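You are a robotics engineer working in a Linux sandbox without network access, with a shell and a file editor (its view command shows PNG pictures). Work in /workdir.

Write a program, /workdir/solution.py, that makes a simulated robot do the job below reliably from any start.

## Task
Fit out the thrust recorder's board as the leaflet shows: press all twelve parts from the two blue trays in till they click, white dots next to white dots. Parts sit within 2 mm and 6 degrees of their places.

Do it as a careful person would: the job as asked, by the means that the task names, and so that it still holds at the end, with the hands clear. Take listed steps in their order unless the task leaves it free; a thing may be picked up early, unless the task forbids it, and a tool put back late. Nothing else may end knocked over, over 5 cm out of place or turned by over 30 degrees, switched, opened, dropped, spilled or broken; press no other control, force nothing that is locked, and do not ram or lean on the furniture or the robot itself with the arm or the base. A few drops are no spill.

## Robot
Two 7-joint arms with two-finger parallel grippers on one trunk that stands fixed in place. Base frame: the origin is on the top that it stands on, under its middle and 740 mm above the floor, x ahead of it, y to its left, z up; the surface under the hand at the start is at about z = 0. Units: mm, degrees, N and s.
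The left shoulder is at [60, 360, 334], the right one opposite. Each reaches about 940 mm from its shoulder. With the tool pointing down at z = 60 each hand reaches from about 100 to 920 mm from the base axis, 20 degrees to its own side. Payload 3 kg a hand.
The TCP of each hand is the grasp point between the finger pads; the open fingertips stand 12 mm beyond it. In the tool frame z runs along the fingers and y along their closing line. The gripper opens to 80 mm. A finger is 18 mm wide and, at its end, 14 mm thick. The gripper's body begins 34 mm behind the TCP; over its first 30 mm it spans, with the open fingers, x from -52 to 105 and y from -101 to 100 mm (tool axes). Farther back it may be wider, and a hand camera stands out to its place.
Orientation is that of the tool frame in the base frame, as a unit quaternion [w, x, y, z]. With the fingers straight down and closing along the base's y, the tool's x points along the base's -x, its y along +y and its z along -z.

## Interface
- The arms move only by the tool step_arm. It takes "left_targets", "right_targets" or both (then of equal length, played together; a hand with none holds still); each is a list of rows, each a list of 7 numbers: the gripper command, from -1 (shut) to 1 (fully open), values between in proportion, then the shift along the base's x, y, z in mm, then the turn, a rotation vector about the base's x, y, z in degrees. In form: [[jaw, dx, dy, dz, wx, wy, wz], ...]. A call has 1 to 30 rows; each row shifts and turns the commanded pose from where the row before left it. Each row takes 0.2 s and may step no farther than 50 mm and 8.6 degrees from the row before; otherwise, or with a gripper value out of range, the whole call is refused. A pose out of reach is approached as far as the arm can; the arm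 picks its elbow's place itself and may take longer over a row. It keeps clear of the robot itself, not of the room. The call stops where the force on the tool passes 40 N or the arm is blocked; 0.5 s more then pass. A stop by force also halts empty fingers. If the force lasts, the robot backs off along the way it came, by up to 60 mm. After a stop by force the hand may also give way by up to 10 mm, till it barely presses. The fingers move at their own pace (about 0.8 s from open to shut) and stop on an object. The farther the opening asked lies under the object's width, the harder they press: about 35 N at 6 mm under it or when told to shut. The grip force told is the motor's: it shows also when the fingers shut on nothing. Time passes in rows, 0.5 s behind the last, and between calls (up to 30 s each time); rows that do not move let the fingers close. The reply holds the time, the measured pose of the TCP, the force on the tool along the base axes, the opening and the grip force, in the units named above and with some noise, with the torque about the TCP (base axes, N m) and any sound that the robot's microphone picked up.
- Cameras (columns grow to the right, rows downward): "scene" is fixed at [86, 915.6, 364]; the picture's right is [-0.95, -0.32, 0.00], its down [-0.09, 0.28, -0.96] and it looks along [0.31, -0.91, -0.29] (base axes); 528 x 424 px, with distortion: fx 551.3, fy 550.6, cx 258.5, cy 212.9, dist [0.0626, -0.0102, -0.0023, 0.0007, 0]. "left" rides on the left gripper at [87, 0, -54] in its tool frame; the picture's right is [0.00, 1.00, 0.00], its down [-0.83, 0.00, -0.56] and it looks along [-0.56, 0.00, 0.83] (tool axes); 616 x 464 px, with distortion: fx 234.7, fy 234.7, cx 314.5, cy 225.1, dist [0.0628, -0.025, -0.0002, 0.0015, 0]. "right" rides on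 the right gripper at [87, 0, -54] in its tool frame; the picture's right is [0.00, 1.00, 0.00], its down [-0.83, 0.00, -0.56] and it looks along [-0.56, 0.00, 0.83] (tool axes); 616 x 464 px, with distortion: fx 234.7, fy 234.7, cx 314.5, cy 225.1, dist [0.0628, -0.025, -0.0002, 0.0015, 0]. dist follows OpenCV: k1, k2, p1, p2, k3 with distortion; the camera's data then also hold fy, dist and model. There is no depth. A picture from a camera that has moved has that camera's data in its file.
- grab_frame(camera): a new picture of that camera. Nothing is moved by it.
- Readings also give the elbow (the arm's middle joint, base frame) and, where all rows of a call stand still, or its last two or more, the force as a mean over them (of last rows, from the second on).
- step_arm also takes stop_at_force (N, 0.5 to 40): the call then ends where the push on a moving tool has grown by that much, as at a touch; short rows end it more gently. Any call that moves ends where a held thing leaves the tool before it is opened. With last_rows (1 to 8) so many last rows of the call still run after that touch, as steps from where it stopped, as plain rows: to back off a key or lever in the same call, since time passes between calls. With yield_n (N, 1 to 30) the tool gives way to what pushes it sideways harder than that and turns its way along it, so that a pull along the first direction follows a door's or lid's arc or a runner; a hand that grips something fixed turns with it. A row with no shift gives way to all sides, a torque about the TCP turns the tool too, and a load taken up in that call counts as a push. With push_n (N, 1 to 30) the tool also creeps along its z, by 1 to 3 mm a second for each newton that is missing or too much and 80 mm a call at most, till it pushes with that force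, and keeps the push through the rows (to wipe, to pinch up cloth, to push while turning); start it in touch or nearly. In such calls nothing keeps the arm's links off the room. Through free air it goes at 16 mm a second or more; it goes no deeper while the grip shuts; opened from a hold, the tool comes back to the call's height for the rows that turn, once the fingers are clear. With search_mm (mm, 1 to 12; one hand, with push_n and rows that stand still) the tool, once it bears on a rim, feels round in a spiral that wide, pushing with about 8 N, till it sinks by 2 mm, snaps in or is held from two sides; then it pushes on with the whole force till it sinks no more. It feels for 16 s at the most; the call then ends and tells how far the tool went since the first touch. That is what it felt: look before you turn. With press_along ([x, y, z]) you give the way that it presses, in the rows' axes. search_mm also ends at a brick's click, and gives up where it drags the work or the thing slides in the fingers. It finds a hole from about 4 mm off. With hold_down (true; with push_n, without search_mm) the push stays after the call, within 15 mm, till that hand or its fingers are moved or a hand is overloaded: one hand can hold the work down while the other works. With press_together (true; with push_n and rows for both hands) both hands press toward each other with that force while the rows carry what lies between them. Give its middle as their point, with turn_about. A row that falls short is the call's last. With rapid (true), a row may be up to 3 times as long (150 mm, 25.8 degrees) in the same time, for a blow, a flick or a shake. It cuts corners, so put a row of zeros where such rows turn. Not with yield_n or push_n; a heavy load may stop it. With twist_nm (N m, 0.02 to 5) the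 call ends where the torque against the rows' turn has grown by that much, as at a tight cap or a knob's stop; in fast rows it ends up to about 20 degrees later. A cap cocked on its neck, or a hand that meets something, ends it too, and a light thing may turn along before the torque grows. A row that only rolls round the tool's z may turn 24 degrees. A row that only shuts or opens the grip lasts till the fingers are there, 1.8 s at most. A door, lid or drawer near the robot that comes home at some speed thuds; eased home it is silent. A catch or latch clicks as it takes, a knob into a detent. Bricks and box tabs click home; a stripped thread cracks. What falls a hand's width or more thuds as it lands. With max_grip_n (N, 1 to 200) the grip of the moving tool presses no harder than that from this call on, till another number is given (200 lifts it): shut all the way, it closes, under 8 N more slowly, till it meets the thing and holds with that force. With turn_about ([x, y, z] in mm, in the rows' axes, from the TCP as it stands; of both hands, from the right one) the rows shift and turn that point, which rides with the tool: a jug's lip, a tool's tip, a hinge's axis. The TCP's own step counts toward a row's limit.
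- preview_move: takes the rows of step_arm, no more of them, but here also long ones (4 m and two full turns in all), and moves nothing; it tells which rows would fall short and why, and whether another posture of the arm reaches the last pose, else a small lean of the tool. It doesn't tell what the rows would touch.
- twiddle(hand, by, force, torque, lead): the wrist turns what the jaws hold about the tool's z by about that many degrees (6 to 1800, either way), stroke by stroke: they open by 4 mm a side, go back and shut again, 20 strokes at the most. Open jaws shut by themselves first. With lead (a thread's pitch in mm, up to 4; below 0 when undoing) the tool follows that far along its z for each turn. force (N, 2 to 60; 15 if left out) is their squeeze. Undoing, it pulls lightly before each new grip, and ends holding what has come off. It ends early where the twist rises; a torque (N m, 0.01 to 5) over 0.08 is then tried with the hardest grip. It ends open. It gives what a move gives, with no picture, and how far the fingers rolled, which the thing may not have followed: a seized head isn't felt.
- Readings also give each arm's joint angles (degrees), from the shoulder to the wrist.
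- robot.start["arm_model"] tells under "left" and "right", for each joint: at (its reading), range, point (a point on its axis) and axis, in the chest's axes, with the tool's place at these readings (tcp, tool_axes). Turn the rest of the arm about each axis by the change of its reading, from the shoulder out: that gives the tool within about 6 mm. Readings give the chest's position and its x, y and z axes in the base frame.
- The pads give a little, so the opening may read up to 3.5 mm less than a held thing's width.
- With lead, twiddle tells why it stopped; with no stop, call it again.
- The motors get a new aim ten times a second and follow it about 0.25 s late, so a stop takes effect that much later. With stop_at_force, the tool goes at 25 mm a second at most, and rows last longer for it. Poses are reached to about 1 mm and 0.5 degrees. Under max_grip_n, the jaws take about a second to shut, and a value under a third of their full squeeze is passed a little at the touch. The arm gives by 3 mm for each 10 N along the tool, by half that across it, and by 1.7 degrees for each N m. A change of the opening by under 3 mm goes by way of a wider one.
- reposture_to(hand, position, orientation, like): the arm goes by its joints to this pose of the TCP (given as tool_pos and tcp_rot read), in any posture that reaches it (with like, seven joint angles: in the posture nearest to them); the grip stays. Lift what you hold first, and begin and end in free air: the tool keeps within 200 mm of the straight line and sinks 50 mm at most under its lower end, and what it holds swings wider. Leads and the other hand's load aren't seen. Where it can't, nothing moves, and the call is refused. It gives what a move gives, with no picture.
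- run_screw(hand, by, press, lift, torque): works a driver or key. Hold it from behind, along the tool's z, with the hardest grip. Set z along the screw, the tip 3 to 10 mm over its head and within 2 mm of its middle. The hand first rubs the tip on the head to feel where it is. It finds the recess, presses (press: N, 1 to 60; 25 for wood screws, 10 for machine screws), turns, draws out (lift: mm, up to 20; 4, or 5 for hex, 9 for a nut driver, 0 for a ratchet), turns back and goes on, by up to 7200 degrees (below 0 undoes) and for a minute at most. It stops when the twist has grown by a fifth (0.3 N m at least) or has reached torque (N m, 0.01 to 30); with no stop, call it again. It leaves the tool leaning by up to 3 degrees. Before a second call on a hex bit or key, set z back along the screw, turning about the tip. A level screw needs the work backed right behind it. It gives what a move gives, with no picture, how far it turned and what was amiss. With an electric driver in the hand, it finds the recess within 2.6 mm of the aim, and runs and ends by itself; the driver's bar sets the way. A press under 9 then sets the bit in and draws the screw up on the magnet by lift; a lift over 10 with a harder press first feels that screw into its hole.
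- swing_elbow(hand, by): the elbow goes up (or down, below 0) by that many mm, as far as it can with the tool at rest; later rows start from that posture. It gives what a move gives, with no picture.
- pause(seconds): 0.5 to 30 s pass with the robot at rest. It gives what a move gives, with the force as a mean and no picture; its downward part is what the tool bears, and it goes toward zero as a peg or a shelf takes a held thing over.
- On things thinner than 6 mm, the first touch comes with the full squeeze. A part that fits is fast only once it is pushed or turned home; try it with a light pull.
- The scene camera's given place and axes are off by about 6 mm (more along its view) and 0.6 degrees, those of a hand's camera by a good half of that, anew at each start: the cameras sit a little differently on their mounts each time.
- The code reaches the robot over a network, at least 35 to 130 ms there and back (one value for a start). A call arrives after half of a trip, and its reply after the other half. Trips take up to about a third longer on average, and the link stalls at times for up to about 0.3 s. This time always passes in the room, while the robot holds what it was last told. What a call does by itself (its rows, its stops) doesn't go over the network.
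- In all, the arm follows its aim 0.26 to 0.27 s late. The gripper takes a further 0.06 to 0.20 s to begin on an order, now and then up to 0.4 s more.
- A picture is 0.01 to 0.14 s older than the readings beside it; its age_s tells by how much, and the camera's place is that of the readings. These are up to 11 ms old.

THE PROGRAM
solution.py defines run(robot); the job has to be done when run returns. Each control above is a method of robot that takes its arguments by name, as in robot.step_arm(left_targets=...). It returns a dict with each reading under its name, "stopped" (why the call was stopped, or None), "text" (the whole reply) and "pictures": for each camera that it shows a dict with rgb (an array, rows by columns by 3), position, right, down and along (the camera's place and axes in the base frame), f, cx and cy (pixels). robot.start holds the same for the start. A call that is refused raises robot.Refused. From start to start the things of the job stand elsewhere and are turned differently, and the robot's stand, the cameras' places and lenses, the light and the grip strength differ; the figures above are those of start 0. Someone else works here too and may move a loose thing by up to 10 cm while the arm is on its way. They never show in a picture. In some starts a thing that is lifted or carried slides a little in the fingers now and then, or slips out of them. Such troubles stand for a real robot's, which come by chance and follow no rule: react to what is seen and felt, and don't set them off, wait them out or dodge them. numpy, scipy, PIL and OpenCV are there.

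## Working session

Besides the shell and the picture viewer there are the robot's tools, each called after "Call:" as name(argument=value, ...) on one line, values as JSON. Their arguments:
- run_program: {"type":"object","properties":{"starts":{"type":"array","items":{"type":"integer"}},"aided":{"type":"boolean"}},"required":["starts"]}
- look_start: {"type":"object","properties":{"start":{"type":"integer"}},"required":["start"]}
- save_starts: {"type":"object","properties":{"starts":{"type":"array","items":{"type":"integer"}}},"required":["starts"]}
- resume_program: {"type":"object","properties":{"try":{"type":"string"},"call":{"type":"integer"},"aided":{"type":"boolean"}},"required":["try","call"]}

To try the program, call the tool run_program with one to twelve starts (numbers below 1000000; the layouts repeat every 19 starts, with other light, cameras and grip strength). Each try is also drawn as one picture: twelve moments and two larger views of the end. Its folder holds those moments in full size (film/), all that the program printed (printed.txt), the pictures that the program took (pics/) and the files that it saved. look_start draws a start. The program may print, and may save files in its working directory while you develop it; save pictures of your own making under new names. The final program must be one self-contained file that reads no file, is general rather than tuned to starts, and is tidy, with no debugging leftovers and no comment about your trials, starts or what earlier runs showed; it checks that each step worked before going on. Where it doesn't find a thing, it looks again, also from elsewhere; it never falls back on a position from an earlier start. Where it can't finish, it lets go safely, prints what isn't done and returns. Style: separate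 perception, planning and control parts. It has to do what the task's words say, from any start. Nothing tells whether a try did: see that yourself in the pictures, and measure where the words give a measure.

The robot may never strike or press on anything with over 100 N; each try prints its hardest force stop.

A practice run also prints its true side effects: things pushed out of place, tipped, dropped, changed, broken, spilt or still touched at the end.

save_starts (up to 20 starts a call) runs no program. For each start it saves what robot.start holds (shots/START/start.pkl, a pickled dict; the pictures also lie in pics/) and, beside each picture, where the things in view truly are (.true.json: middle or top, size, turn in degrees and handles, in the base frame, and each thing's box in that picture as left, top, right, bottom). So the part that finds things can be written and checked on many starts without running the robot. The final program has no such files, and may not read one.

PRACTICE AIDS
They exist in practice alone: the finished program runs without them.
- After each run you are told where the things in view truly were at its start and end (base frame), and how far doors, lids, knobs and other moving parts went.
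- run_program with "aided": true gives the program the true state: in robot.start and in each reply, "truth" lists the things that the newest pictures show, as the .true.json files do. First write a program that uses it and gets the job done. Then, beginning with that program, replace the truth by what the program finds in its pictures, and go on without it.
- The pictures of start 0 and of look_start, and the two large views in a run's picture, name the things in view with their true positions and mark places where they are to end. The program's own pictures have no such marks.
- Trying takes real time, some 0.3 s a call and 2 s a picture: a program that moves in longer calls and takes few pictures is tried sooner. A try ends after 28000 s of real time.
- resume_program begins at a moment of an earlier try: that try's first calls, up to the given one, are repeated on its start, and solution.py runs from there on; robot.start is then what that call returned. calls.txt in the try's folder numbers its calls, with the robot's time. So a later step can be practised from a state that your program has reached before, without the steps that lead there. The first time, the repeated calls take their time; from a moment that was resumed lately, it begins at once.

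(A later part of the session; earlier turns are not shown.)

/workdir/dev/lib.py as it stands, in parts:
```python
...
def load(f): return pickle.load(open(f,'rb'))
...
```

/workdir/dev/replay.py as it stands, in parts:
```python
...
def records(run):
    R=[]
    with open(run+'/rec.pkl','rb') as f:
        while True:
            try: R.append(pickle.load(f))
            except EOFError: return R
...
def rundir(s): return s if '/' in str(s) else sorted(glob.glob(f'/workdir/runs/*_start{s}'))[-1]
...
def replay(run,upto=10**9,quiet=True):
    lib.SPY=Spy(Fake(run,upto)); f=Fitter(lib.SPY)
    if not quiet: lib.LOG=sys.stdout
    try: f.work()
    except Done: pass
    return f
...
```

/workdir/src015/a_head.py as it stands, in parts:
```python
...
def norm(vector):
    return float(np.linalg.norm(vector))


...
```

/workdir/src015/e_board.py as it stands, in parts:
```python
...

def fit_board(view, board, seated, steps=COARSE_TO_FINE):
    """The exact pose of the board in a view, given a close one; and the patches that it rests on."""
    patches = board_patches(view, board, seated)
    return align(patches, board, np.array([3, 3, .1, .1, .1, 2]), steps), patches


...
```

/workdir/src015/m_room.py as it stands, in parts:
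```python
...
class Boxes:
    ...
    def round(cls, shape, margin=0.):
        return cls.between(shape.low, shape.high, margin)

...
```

```bash
cd /workdir; cat src/f_parts.py src/g_survey.py; cat dev/lib.py
```

```text
# ======================================================================================================================
# Perception: a close look at a part
# ======================================================================================================================

def in_plain_light(view, hidden):
    """A view as it would be in even light, judged by the table and the trays where they are not hidden."""
    red, green, blue = np.moveaxis(view.rgb + 1e-3, -1, 0)
    wood = (1.1 * green < red) & (red < 1.6 * green) & (.45 * green < blue) & (blue < .85 * green)
    tray = (1.2 * red < blue) & (blue < 1.9 * red) & (1.1 * red < green) & (1.04 * green < blue)
    weight = (((wood | tray) & view.clear & ~hidden) + 1e-4).astype(np.float32)
    level = green / np.where(tray, PAINTS['tray'].colour[1], PAINTS['wood'].colour[1]).astype(np.float32)
    sums = cv2.resize(np.dstack([level * weight, weight]), None, fx=.125, fy=.125, interpolation=cv2.INTER_AREA)
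    sums = blur(sums, 3.) + .03 * blur(sums, 12.)
    plain = copy.copy(view)
    plain.rgb = view.rgb / cv2.resize(sums[..., 0] / sums[..., 1], view.size[::-1])[..., None]
    return plain


def rests(kind):
    """The ways in which a part may lie, each with how unlikely it is: on its pins, a side, an end or its head."""
    upright, head = (np.eye(3), 0.), (rot(X * 180), 1.)
    if kind.is_flat:
        return [upright, head] + [(rot(X * 70 * sign), 2.) for sign in (1, -1)]
    if kind.is_round:
        rolls = range(0, kind.key, 90)
        return [upright, head] + [(rot(X * 90) @ rot(Z * roll), .5) for roll in rolls]
    signs = (1, -1) if kind.key == 360 else (1,)
    return [upright, head] + [(rot(axis * 90 * sign), odds) for axis, odds in ((X, 0.), (Y, 1.)) for sign in signs]


def lowest(kind, pose):
    """The height of a part's lowest point."""
    return float(pose(kind.shape.corners)[:, 2].min())


class Evidence:
    """For the pixels of a patch, how much better each material explains them than what is known to be there."""

    FLOOR = .3

    def __init__(self, patch, known):
        self.patch, self.view, self.maps = patch, patch.view, {}
        self.ground = sum(PAINTS[name].likelihood(patch.image) for name in ('wood', 'tray')) / 2
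        for shape, pose in known:
            for material, mask in self.masks(shape, pose).items():
                near = grow(mask, 2)
                self.ground[near] = np.maximum(self.ground[near], PAINTS[material].likelihood(patch.image[near]))

    def masks(self, shape, pose):
        """For each material of a shape, the pixels that it covers."""
        if self.view.depth(pose(shape.box)).min() < 20:
            return {}
        self.patch.shape = shape
        names = sorted(set(shape.materials))
        canvas = np.array([0] + [names.index(name) + 1 for name in shape.materials], np.uint8)[self.patch.draw(pose)]
        seen = np.flatnonzero(np.bincount(canvas.ravel()))
        return {names[number - 1]: canvas == number for number in seen if number}

    def of(self, material):
        if material not in self.maps:
            odds = (PAINTS[material].likelihood(self.patch.image) + self.FLOOR) / (self.ground + self.FLOOR)
            self.maps[material] = (np.log(odds) * self.patch.clear * (material != 'pin')).astype(np.float32)
        return self.maps[material]

    def scores(self, shape, pose, reach):
        """The evidence for a shape at a pose, for each shift of its drawing by up to so many pixels."""
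        total = np.zeros((2 * reach + 1,) * 2, np.float32)
        for material, mask in self.masks(shape, pose).items():
            x, y, width, height = cv2.boundingRect(mask.astype(np.uint8))
            field = np.pad(self.of(material), reach)[y:y + height + 2 * reach, x:x + width + 2 * reach]
            total += cv2.matchTemplate(field, mask[y:y + height, x:x + width].astype(np.float32), cv2.TM_CCORR)
        return total

    def marks(self, kind, pose):
        """The evidence for white dots and dark holes, in light or shade: how they differ from the face round them."""
        masks, total = self.masks(kind.shape, pose), 0.
        for material, measure in (('dot', self.patch.image.min(2) + .03), ('hole', 1 / (self.patch.image.max(2) + .03))):
            if material in masks and kind.colour in masks:
                mark = masks[material] & self.patch.clear
                ring = masks[kind.colour] & grow(mark, 3) & ~grow(mark, 1)
                if ring.any():
                    total += float(np.clip(np.log(measure[mark] / np.median(measure[ring])) / .04 - 3, -5, 10).sum())
        return total

    def comb(self, shape, pose):
        """The evidence for a plug's pins, which mirror all colours: how they stand out from the gaps between them."""
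        pins, *gaps = (self.masks(shape, pose @ Pose(shift * X)).get('pin') for shift in (0, 2.55, -2.55))
        if pins is None or any(gap is None for gap in gaps):
            return 0.
        step = self.patch.image[pins].mean(0) - np.mean([self.patch.image[gap].mean(0) for gap in gaps], axis=0)
        return float(pins.sum() * min(norm(step) / .02, 8))


def gather(views, place, radius, known):
    """The evidence round a place in each of the views that show it."""
    room = Shape([block('', 0, 0, 2 * radius, 2 * radius, -14, 18)])
    return [Evidence(patch, known) for patch in (Patch(view, room, Pose(place), 4) for view in views) if patch.usable]


def weigh(clues, kind, pose):
    """The evidence for a part at a pose: in all, and for each pixel that it covers."""
    layers = [clue.of(material)[mask & clue.patch.clear] for clue in clues
              for material, mask in clue.masks(kind.shape, pose).items()]
    total = float(sum(layer.sum() for layer in layers))
    details = sum(clue.marks(kind, pose) + (kind is PLUG and clue.comb(kind.shape, pose)) for clue in clues)
    return total + details, total / max(sum(layer.size for layer in layers), 100)


def fit_part(kind, views, pose, slack, steps=COARSE_TO_FINE, axes=np.eye(3)):
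    return align([Patch(view, kind.shape, pose) for view in views], pose, np.array(slack, float), steps, axes)


def rough_poses(kind, clues, place, floor, reach):
    """For every way of lying and every turn, the best place near the given one; the likeliest first."""
    shape, span = kind.shape, np.arange(-reach, reach + .1, .7)
    offsets = np.stack(np.meshgrid(span, span, [0, 2, 4, 6.5, 9, 12]), -1).reshape(-1, 3)
    guesses = []
    for rest, odds in rests(kind):
        middle = np.array([*place[:2], floor - lowest(kind, Pose(-rest @ shape.middle, rest))])
        shifts = [np.round(clue.view.project(middle + offsets) - clue.view.project(middle)).astype(int) for clue in clues]
        for yaw in range(0, kind.key if abs(rest[2, 2]) > .5 else 360, 12):
            turn = rot(Z * yaw) @ rest
            pose, total = Pose(middle - turn @ shape.middle, turn), 0
            for clue, shift in zip(clues, shifts):
                most = abs(shift).max()
                total = total + clue.scores(shape, pose, most)[shift[:, 1] + most, shift[:, 0] + most]
            guesses.append((total.max() * (1 - .03 * odds), odds, pose.shifted(offsets[total.argmax()])))
    return sorted(guesses, key=first, reverse=True)


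Finding = collections.namedtuple('Finding', 'kind pose strength margin')


def recognise(kinds, views, place, floor, known, reach=7):
    """Which of the kinds lies near a place, and how, by views in plain light. None if none of them does.

    The finding's strength is its evidence for each pixel, its margin the share by which it beats any other reading.
    """
    clues = gather(views, [*place[:2], floor + 10], max(kind.radius for kind in kinds) + reach, known)
    if len(clues) < min(len(views), 2):
        return None
    found = []
    for kind in kinds:
        starts = []
        for _, odds, pose in rough_poses(kind, clues, place, floor, reach):
            if len(starts) < 6 and all(kind.turn_between(pose, other) > 35 for other in starts):
                starts.append(pose)
                pose = fit_part(kind, views, pose, [4, 4, 3, .1, .1, 8], (2., 1., 1., 0., 0., 0.))
                found.append((weigh(clues, kind, pose)[0] * (1 - .03 * odds), odds, kind, pose))
    for _, odds, kind, pose in sorted(found, key=first, reverse=True)[:3]:
        tilted = fit_part(kind, views, pose, [4, 4, 4, 15, 15, 8])
        if norm(pose.twist_to(tilted)[3:5]) > 7 + 8 * kind.is_round:
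            found.append((weigh(clues, kind, tilted)[0] * (.98 - .03 * odds), odds, kind, tilted))
    evidence, _, kind, pose = max(found, key=first)
    rival = max([0] + [one[0] for one in found if one[2] is not kind or kind.turn_between(one[3], pose) > 45])
    pose = fit_part(kind, views, pose, [4, 4, 3, .1, .1, 30], FINE)
    strength = min(weigh([clue], kind, pose)[1] for clue in clues)
    return Finding(kind, pose, strength, 1 - rival / evidence) if strength > 1.2 else None


def refit(kind, views, pose, known, slack):
    """A part's pose by new views, given a close one; and the strength of the evidence for it in the last view."""
    pose = fit_part(kind, views, pose, slack)
    return pose, weigh(gather(views[-1:], pose(kind.shape.middle), kind.radius + 3, known), kind, pose)[1]


def find_roll(kind, views, pose):
    """The turn about its own axis that brings a part's dot to where the views show it."""
    clues = gather(views, pose(kind.shape.middle), kind.radius + 3, ())
    return max((Pose(R=rot(Z * roll)) for roll in range(0, kind.key, 10 if kind.is_round else 180)),
               key=lambda turn: sum(clue.marks(kind, pose @ turn) for clue in clues))


def fit_offered(kind, views, pose):
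    """A part that the other hand holds out, seen from its top: its pose, and the turn that puts its dot right."""
    pose = fit_part(kind, views, pose, [3, 3, 3, 1.5, 1.5, 1.5], (3., 3.) + COARSE_TO_FINE + FINE)
    facing = find_roll(kind, views, pose)
    if kind.is_round:
        facing = pose.inv() @ fit_part(kind, views, pose @ facing, [.01, .01, .01, .01, .01, 10], FINE, pose.R)
    return pose, facing


def fit_grip(view, kind, grip):
    """A held part's pose in the tool's frame, given the one it had.

    One view tells little about distance, so the part is taken to be as deep in the fingers as before.
    """
    pose = fit_part(kind, [view], view.tool @ grip, [4, 1, .05, .3, .5, .7], (3., 3.) + COARSE_TO_FINE, view.tool.R)
    return view.tool.inv() @ pose


# ======================================================================================================================
# Perception: the whole table
# ======================================================================================================================

LOOKALIKES = (  # the kinds that look alike from afar, their colours, and how many parts of them there are
    ((DISPLAY,), ('teal',), 1), ((PROCESSOR,), ('blue',), 1), ((CLOCK,), ('purple',), 1), ((CURRENT,), ('red',), 1),
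    ((AMPLIFIER, PLUG), ('green',), 4), ((RELAY,), ('orange',), 1), ((FUSE,), ('yellow',), 1),
    ((KNOB, BUZZER), ('cap', 'black'), 2))


def disc(radius):
    kernel = cv2.getStructuringElement(cv2.MORPH_ELLIPSE, (2 * int(radius) + 1,) * 2).astype(np.float32)
    return kernel / kernel.sum()


def shrink(mask, radius):
    return ~grow(~mask, radius)


def blobs(mask, least):
    """The connected pieces of a mask that have at least so many pixels, the largest first."""
    _, labels, stats, _ = cv2.connectedComponentsWithStats(mask.astype(np.uint8))
    areas = stats[1:, cv2.CC_STAT_AREA]
    return [labels == k + 1 for k in np.argsort(-areas) if areas[k] >= least]


class Overview:
    """Views of the whole table from above, laid out on one chart."""

    def __init__(self, views, board):
        self.board, self.levels = board, {}
        self.views = [in_plain_light(view, view.outline(BOARD_BASE, board)) for view in views]
        self.chart = Chart([70, board.p[1] - 850], [680, board.p[1] + 850], 1.5)
        self.wood, self.tray = ([PAINTS[name].likelihood(view.rgb) for view in self.views] for name in ('wood', 'tray'))

    def layers(self, images, z):
        """An image for each view, projected on a level; and for each how much it counts, more when seen from above."""
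        if z not in self.levels:
            grid = self.chart.grid(z)
            self.levels[z] = ([view.project(grid).astype(np.float32) for view in self.views], np.float32(
                [view.sees(grid) * (view.camera.p[2] / np.linalg.norm(grid - view.camera.p, axis=2)) ** 10
                 for view in self.views]))
        maps, weights = self.levels[z]
        return np.array([cv2.remap(np.float32(image), pixels, None, cv2.INTER_LINEAR)
                         for image, pixels in zip(images, maps)]), weights

    def merged(self, images, z):
        layers, weights = self.layers(images, z)
        return (layers * weights).sum(0) / (weights.sum(0) + 1e-9)

    def covered_by(self, shape, pose, z):
        return self.merged([view.outline(shape, pose) for view in self.views], z) > .15

    def footprint(self, shape, pose):
        mask = np.zeros(self.chart.size, np.uint8)
        for low, high in zip(shape.low, shape.high):
            corners = pose(rectangle((low + high) / 2, X * (high - low) / 2, Y * (high - low) / 2))
            cv2.fillConvexPoly(mask, np.round(self.chart.pixels(corners)).astype(np.int32), 1)
        return mask > 0

    def find_trays(self):
        mask = self.merged([tray > wood + .5 for tray, wood in zip(self.tray, self.wood)], 10) > .5
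        trays = []
        for blob in blobs(grow(shrink(shrink(grow(mask, 3), 3), 12), 12), 10000)[:2]:
            middle, _, yaw = cv2.minAreaRect(np.argwhere(blob)[:, ::-1].astype(np.float32))
            pose = Pose(self.chart.places(middle), rot(Z * yaw))
            near = sorted(self.views, key=lambda view: norm(view.camera.p - pose.p))[:2]
            trays.append(align([Patch(view, TRAY, pose) for view in near], pose, np.array([5, 5, .1, .01, .01, 2]),
                               (2., 2., 1., 1., 0., 0.)))
        return trays

    def find_leaflet(self):
        """The middle of the leaflet's lower edge: where a white strip of its width borders on something else."""
        white = self.merged([(np.ptp(view.rgb, axis=2) < .22 * view.rgb.max(2)) & (view.rgb.max(2) > .45)
                             for view in self.views], 0)
        half = int(LEAFLET_WIDTH / 2 / self.chart.pitch)
        pattern = np.zeros((2 * half + 41, 161), np.float32)
        pattern[8:-8, 74:90] = -1
        pattern[20:-20, 80:90] = 1
        found = []
        for yaw in np.arange(-25, 25.1, .5):
            turned = cv2.warpAffine(pattern, cv2.getRotationMatrix2D((80, half + 20), -yaw, 1), pattern.shape[::-1])
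            _, score, _, corner = cv2.minMaxLoc(cv2.matchTemplate(np.pad(white, ((0, 0), (0, 70))), turned, cv2.TM_CCORR))
            found.append((score, Pose(self.chart.places(np.add(corner, (79.5, half + 20))), rot(Z * yaw))))
        return max(found, key=first)[1]

    def find_table(self):
        """Between which y the table is seen."""
        rows = np.flatnonzero((self.merged([wood > .3 for wood in self.wood], 0) > .5).sum(1) > 60)
        return self.chart.low[1] + self.chart.pitch * rows[[0, -1]]

    def find_clutter(self, known):
        """Where bulky things stand that are none of the known ones; and the same with their thin ends."""
        strange = (self.merged([wood < .3 for wood in self.wood], 0) > .4) & ~known
        strange = shrink(grow(strange, 2), 2)
        bulk = grow(shrink(strange, 12), 12)
        whole = bulk
        for _ in range(12):
            whole = grow(whole, 2) & strange
        return bulk, whole

    def find_parts(self, weight, known, seated):
        """For each group of lookalikes, the places where one may lie: (evidence, kinds, place, is among the likeliest).

        `weight` tells for each place how likely a loose part is there.
        """
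        clues = [Evidence(Patch(view, DECK, Pose(view.camera.p * FLAT[:3]), 1000), known) for view in self.views]
        in_the_open = cv2.filter2D(self.merged([clue.ground > .3 for clue in clues], 10), -1, disc(22))
        weight = weight * np.clip(4 * in_the_open - 1.8, 0, 1) * np.clip(10 * self.levels[10][1].sum(0), 0, 1)
        found, free = [], weight > 0
        for kinds, colours, count in LOOKALIKES:
            count -= sum(socket.kind in kinds for socket in seated)
            if count <= 0:
                continue
            evidence = self.merged([np.clip(np.max([clue.of(name) for name in colours], axis=0), 0, 4) for clue in clues], 10)
            radius = max(kind.radius for kind in kinds) / self.chart.pitch
            inner, wide = (cv2.filter2D(evidence * free, -1, disc(share * radius)) for share in (.85, 1.8))
            score = np.float32(blur(inner - wide, 2.) * weight * free)
            for rank in range(count + 3):
                _, strength, _, pixel = cv2.minMaxLoc(score)
                distance = np.hypot(*(np.indices(score.shape) - np.reshape(pixel[::-1], (2, 1, 1))))
                score[distance < radius] = 0
                free &= (distance > .9 * radius) | (rank >= count)
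                found.append((strength, kinds, self.chart.places(pixel, 10), rank < count))
        return found

    def find_stands(self, tray):
        """Which slotted stands a tray has, and how they are turned: the choice that lies on the darkest places."""
        dark = self.merged([np.clip(1 - view.rgb[..., 2] / PAINTS['tray'].colour[2], 0, .3) for view in self.views], 10)
        choices = [(stands, tray @ Pose(R=rot(Z * turn))) for stands in TRAY_STANDS for turn in (0, 90)]

        def darkness(choice):
            under = self.footprint(*choice)
            return dark[under].mean() - dark[grow(under, 7) & ~grow(under, 4)].mean()

        return max(choices, key=darkness)
import glob,pickle,os,sys,time,json
for _f in sorted(glob.glob('/workdir/src/[a-y]_*.py')): exec(compile(open(_f).read(),_f,'exec'))
np.set_printoptions(precision=2,suppress=True,linewidth=170)
def load(f): return pickle.load(open(f,'rb'))
def tile(ims,cols,out='/workdir/dev/v.png'):
    h=max(i.shape[0] for i in ims); w=max(i.shape[1] for i in ims)
    ims=[cv2.copyMakeBorder(i,0,h-i.shape[0],0,w-i.shape[1],0) for i in ims]
    while len(ims)%cols: ims.append(ims[0]*0)
    cv2.imwrite(out,np.vstack([np.hstack(ims[i:i+cols]) for i in range(0,len(ims),cols)]))
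def overlay(patch,pose,px=220,text='',lines=True):
    im=np.clip(patch.image[...,::-1]*255,0,255).astype(np.uint8)
    im=cv2.resize(im,None,fx=4,fy=4,interpolation=cv2.INTER_CUBIC)
    if lines and pose is not None:
        c=patch.draw(pose,4); e=(c!=np.roll(c,1,0))|(c!=np.roll(c,1,1)); im[e]=(255,0,255)
    s=px/max(im.shape[:2]); im=np.ascontiguousarray(cv2.resize(im,None,fx=s,fy=s,interpolation=cv2.INTER_AREA)[::-1,::-1])
    cv2.putText(im,text,(2,11),0,.38,(255,255,255),1); return im
def mounts(run): return {h:(Pose(m[0],m[1]),Pose(m[2],m[3])) for h,m in load(f'{run}/mounts.pkl').items()}
def getview(f,mount=None):
    d=load(f); h=d['hand']
    v=View(d['pic'],mount or mounts(os.path.dirname(f))[h][0]); v.tool=v.told@Pose(*d['eye']).inv(); v.truth=d['truth']; v.hand=h; v.width=d['width']
    v.clear&=~grow(v.outline(Shape(finger_solids(d['width'])+HAND_SOLIDS[:1]),v.tool),4); return v
def u8(im): return np.ascontiguousarray(np.clip(im[...,::-1]*255,0,255).astype(np.uint8))
KN={'amplifier':AMPLIFIER,'current':CURRENT,'processor':PROCESSOR,'clock':CLOCK,'display':DISPLAY,'relay':RELAY,'buzzer':BUZZER,'terminal':PLUG,'fuse':FUSE,'menu':KNOB}
def fitfile(f):
    n,p,R=load(f); return [k for k in KINDS if k.name==n][0],Pose(p,R)
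```

```bash
cd /workdir/dev; export OMP_NUM_THREADS=1; mkdir -p dump; cp -r ../src ../src015; cat > t_dump.py <<'E'
from replay import *
import lib
D=[]
def wrapf(name):
    old=getattr(lib,name)
    def new(*a,**k):
        r=old(*a,**k); D.append((name,lib.SPY.n,pickle.dumps((a,k,r)),list(lib.SPY.truth))); return r
    setattr(lib,name,new)
s=sys.argv[1]
for n in ('fit_grip','fit_offered','fit_board','recognise','refit'): wrapf(n)
f=replay(s,int(sys.argv[2]))
pickle.dump(D,open(f'dump/{s}.pkl','wb'))
E
(for a in "8 560" "3 300" "1 1330" "9 300" "5 270"; do python3 t_dump.py $a; done > a.log 2>&1 &) ; (for a in "7 1700" "2 530" "6 160" "4 215" "0 240"; do python3 t_dump.py $a; done > b.log 2>&1 &); sleep 100; cat a.log b.log; ls -la dump
```

```text
total 8
drwxr-xr-x 2 agent agent 4096 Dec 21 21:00 .
drwxr-xr-x 3 agent agent 4096 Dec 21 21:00 ..
```

```bash
cd /workdir/dev; export OMP_NUM_THREADS=1; cat > t_c.py <<'E'
from replay import *
out=[]
for s in '0123456789':
    R=records(rundir(s))
    for h in('left','right'):
        cmd=np.array(R[0][2][h+'_tool_pos'],float); seg=0; prev=cmd.copy()
        for n,(name,k,r) in enumerate(R):
            if name=='reposture_to' and k['hand']==h and not isinstance(r,str): cmd=np.array(k['position']); seg+=1
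            if name=='step_arm' and h+'_targets' in k and not isinstance(r,str):
                rows=np.array(k[h+'_targets']); cmd=cmd+rows[:,1:4].sum(0); p=np.array(r[h+'_tool_pos'])
                if r['stopped'] or norm(p-cmd)>12: cmd=p.copy(); seg+=1; continue
                out.append((int(s),h,seg,n,rows,p-cmd,p,np.array(r[h+'_ft_force'])))
pickle.dump(out,open('dump/err.pkl','wb'))
for o in out:
    if o[0]==9 and o[1]=='left' and 100<o[3]<200: print(o[2],o[3],len(o[4]),o[4][:,1:4].sum(0).round(1),'err',o[5].round(1),'at',o[6].round(),'Fz',o[7][2])
E
python3 t_c.py | sed 's/  */ /g; s/\[ /[/g'
```

```text
1 103 30 [-243. -557. -383.2] err [2.6 -0.5 0.8] at [189. -164. 89.] Fz 1.0
1 104 3 [0. -0. -27.1] err [3.4 -0.5 0.1] at [190. -164. 62.] Fz -0.1
1 105 3 [-3. -2.8 -2.2] err [3.7 -0.3 0.4] at [187. -166. 60.] Fz -0.1
1 108 9 [45.8 -28.2 4.3] err [0.7 -0.8 -0.1] at [230. -195. 64.] Fz 0.1
1 109 3 [3. 0.5 0.5] err [-0.6 -1.4 -0.6] at [232. -195. 64.] Fz 0.0
1 112 2 [0. 0. 0.] err [-0.4 -1.4 -0.7] at [232. -195. 63.] Fz 0.2
1 114 9 [7.3 1.2 0.5] err [-0.6 -0.5 -0.4] at [239. -193. 64.] Fz 0.3
1 116 4 [0.2 -0.9 -30.2] err [0.2 -0.9 0.3] at [240. -194. 35.] Fz -0.2
1 117 5 [-0.8 0.4 -0.7] err [1.1 -0. 0.8] at [240. -193. 34.] Fz 0.3
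1 118 5 [-0.9 -0.9 -0.5] err [0.1 -0.5 0.5] at [239. -194. 34.] Fz 0.2
1 119 5 [0.9 0.5 0.3] err [1.5 0.4 1.9] at [241. -193. 36.] Fz -0.2
1 120 5 [-1.4 -1. -1.5] err [1.1 -0.5 0.5] at [239. -195. 33.] Fz 0.1
1 121 4 [0. 0. -10.6] err [1.5 0.9 0.2] at [240. -194. 22.] Fz 0.0
1 122 2 [0. 0. 0.] err [1.5 0.9 0.2] at [240. -194. 22.] Fz 0.4
1 123 2 [0. 0. 0.] err [1.5 0.9 0.2] at [240. -194. 22.] Fz -0.4
1 124 6 [-0. -0. 42.] err [1.6 0.7 0.2] at [240. -194. 64.] Fz -0.1
1 126 22 [131.2 308.2 -0.3] err [1.1 -0.2 2.1] at [370. 114. 65.] Fz 0.8
1 129 3 [1.5 5. -1.9] err [0.8 -1. 1.8] at [372. 118. 63.] Fz -0.6
1 131 3 [0.2 0.2 -18.1] err [0.8 -1. -0.1] at [372. 118. 43.] Fz 0.7
1 132 5 [0. -0. 1.8] err [0.9 -0.6 -0.4] at [372. 118. 45.] Fz 0.1
1 133 5 [-0.1 -0.4 0.3] err [0.9 -0.5 0.1] at [372. 118. 45.] Fz 0.8
1 134 3 [0. 0. -1.2] err [1.1 0.3 0.1] at [372. 119. 44.] Fz -0.1
1 135 3 [0. 0. -1.2] err [1.1 0.3 1.3] at [372. 119. 44.] Fz -0.6
1 136 3 [0. 0. -1.2] err [0.4 -0.9 0.4] at [371. 118. 42.] Fz 0.2
1 137 3 [0. 0. -1.2] err [0.4 -0.9 1.4] at [371. 118. 42.] Fz 2.9
1 138 3 [0. 0. -1.2] err [0.4 -1.1 2.3] at [371. 117. 42.] Fz 4.8
1 139 3 [0. 0. -1.2] err [0.4 -1.3 3.2] at [371. 117. 41.] Fz 5.6
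1 140 3 [0. 0. -1.2] err [0.4 -1.4 4. ] at [371. 117. 41.] Fz 7.5
1 141 3 [0. 0. -1.2] err [0.5 -2. 4. ] at [371. 116. 40.] Fz 9.5
1 142 3 [0. 0. -1.2] err [0.4 -1.9 3.7] at [371. 117. 38.] Fz 7.4
1 143 3 [0. 0. -1.2] err [0.6 -2.1 3.9] at [372. 116. 37.] Fz 8.6
1 144 3 [0. 0. 3.] err [0.6 -2.1 0.9] at [372. 116. 37.] Fz 2.7
1 145 2 [0. 0. 0.] err [0.3 -0.7 0.1] at [371. 118. 36.] Fz -0.7
1 146 6 [-0. 0.1 42. ] err [-0.6 -0.2 -0.4] at [370. 118. 78.] Fz 0.1
1 149 15 [59.8 270.6 392.1] err [0.2 1.8 -1.2] at [431. 391. 469.] Fz 1.0
1 197 24 [-188.5 -676.5 -409.8] err [-0.3 1.2 -3.5] at [242. -286. 57.] Fz 0.8
```

```bash
cd /workdir/dev; export OMP_NUM_THREADS=1; cat > t_c2.py <<'E'
import pickle,numpy as np,collections
np.set_printoptions(precision=2,suppress=True)
O=pickle.load(open('dump/err.pkl','rb'))
def typ(o):
    r=o[4][:,1:4]; L=np.linalg.norm(r,axis=1).sum(); s=r.sum(0)
    if L<.01: return 'still'
    if abs(o[7]).max()>2.2: return 'force'
    if L<1.5 and s[2]<-.7: return 'step'
    if len(r)==5 and L>7 and np.linalg.norm(s)<3.5: return 'updown'
    if 8<-s[2]<14 and np.linalg.norm(s[:2])<.1: return 'feel'
    if 14<-s[2]<35 and np.linalg.norm(s[:2])<6: return 'down'
    if 35<s[2]<50 and np.linalg.norm(s[:2])<2: return 'up'
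    if L<10: return 'small'
    return 'long'
D=collections.defaultdict(list)
for a,b in zip(O,O[1:]):
    if a[:3]==b[:3]: D[typ(a),typ(b)].append(np.r_[b[5]-a[5],b[4][:,1:4].sum(0)])
for k,v in sorted(D.items()):
    v=np.array(v)
    if len(v)>15: print(k,len(v),'mean',v[:,:3].mean(0),'sd',v[:,:3].std(0))
for lag in(1,2,3):
    v=np.array([O[i+lag][5]-O[i][5] for i in range(len(O)-lag) if O[i][:3]==O[i+lag][:3] and all(typ(O[i+j])=='updown' for j in range(lag+1))]); print('updown lag',lag,len(v),v.std(0))
    v=np.array([O[i+lag][5]-O[i][5] for i in range(len(O)-lag) if O[i][:3]==O[i+lag][:3] and all(typ(O[i+j])=='step' for j in range(lag+1))]); print('step lag',lag,len(v),v.std(0))
v=np.array(D['updown','updown']); print(np.linalg.lstsq(v[:,3:],v[:,:3],rcond=None)[0])
E
python3 t_c2.py; cat a.log b.log; ls dump
```

```text
('down', 'updown') 117 mean [-0.08 -0.03  0.07] sd [0.65 0.61 0.53]
('feel', 'still') 58 mean [-0.   -0.02  0.05] sd [0.11 0.1  0.2 ]
('force', 'force') 538 mean [ 0.02 -0.    0.07] sd [0.24 0.34 1.82]
('force', 'long') 35 mean [-0.57  0.03 -2.08] sd [0.77 0.93 0.99]
('force', 'still') 38 mean [-0.09 -0.11 -0.14] sd [0.32 0.45 0.31]
('long', 'down') 109 mean [ 0.01 -0.03 -0.1 ] sd [0.71 0.79 0.62]
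('long', 'long') 1038 mean [-0.05 -0.02  0.02] sd [1.28 1.21 1.27]
('long', 'small') 274 mean [ 0.17  0.08 -0.01] sd [0.63 0.68 0.68]
('long', 'still') 100 mean [ 0.05  0.   -0.06] sd [0.2  0.18 0.16]
('small', 'down') 72 mean [ 0.08  0.01 -0.08] sd [0.66 0.63 0.65]
('small', 'long') 217 mean [-0.03  0.01 -0.08] sd [1.5  1.36 1.69]
('small', 'still') 27 mean [-0.09 -0.01 -0.11] sd [0.33 0.32 0.29]
('step', 'force') 80 mean [0.11 0.01 0.72] sd [0.29 0.3  0.38]
('step', 'step') 165 mean [-0.02 -0.02  0.12] sd [0.34 0.42 0.38]
('still', 'long') 108 mean [-0.03 -0.12  0.02] sd [1.11 0.87 1.11]
('still', 'small') 32 mean [0.1  0.12 0.07] sd [0.68 0.81 0.53]
('still', 'still') 85 mean [0.02 0.02 0.  ] sd [0.18 0.14 0.03]
('still', 'up') 125 mean [-0.05  0.14 -0.24] sd [0.9  0.79 0.83]
('up', 'long') 130 mean [ 0.16 -0.02 -0.08] sd [1.15 1.26 1.17]
('updown', 'feel') 59 mean [-0.02 -0.04 -0.13] sd [0.58 0.53 0.48]
('updown', 'step') 52 mean [-0.02  0.02 -0.02] sd [0.48 0.38 0.46]
('updown', 'updown') 263 mean [0.03 0.03 0.04] sd [0.56 0.56 0.54]
updown lag 1 263 [0.56 0.56 0.54]
step lag 1 165 [0.34 0.42 0.38]
updown lag 2 147 [0.65 0.62 0.59]
step lag 2 110 [0.42 0.47 0.48]
updown lag 3 61 [0.62 0.63 0.62]
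step lag 3 72 [0.48 0.5  0.49]
[[ 0.32  0.04  0.01]
 [-0.03  0.33 -0.06]
 [-0.04 -0.03  0.32]]
err.pkl
```

```bash
cd /workdir; ls dev/dump 2>/dev/null; cat dev/a.log dev/b.log | tail -20; ps aux | grep t_dump | head; wc -l src/*.py; ls runs | tail -15
```

```text
err.pkl
agent     4890  0.0  0.0   4320  2624 ?        S    21:03   0:00 grep t_dump
    92 src/a_head.py
    86 src/b_shape.py
   165 src/c_things.py
   209 src/d_view.py
   157 src/e_board.py
   191 src/f_parts.py
   138 src/g_survey.py
   279 src/m_room.py
    70 src/n_sight.py
   113 src/o_holds.py
   147 src/p_plans.py
   250 src/r_arm.py
   162 src/s_scout.py
   250 src/t_job.py
  2309 total
013_start27
013_start29
013_start33
013_start37
014_start0
015_start0
015_start1
015_start2
015_start3
015_start4
015_start5
015_start6
015_start7
015_start8
015_start9
```

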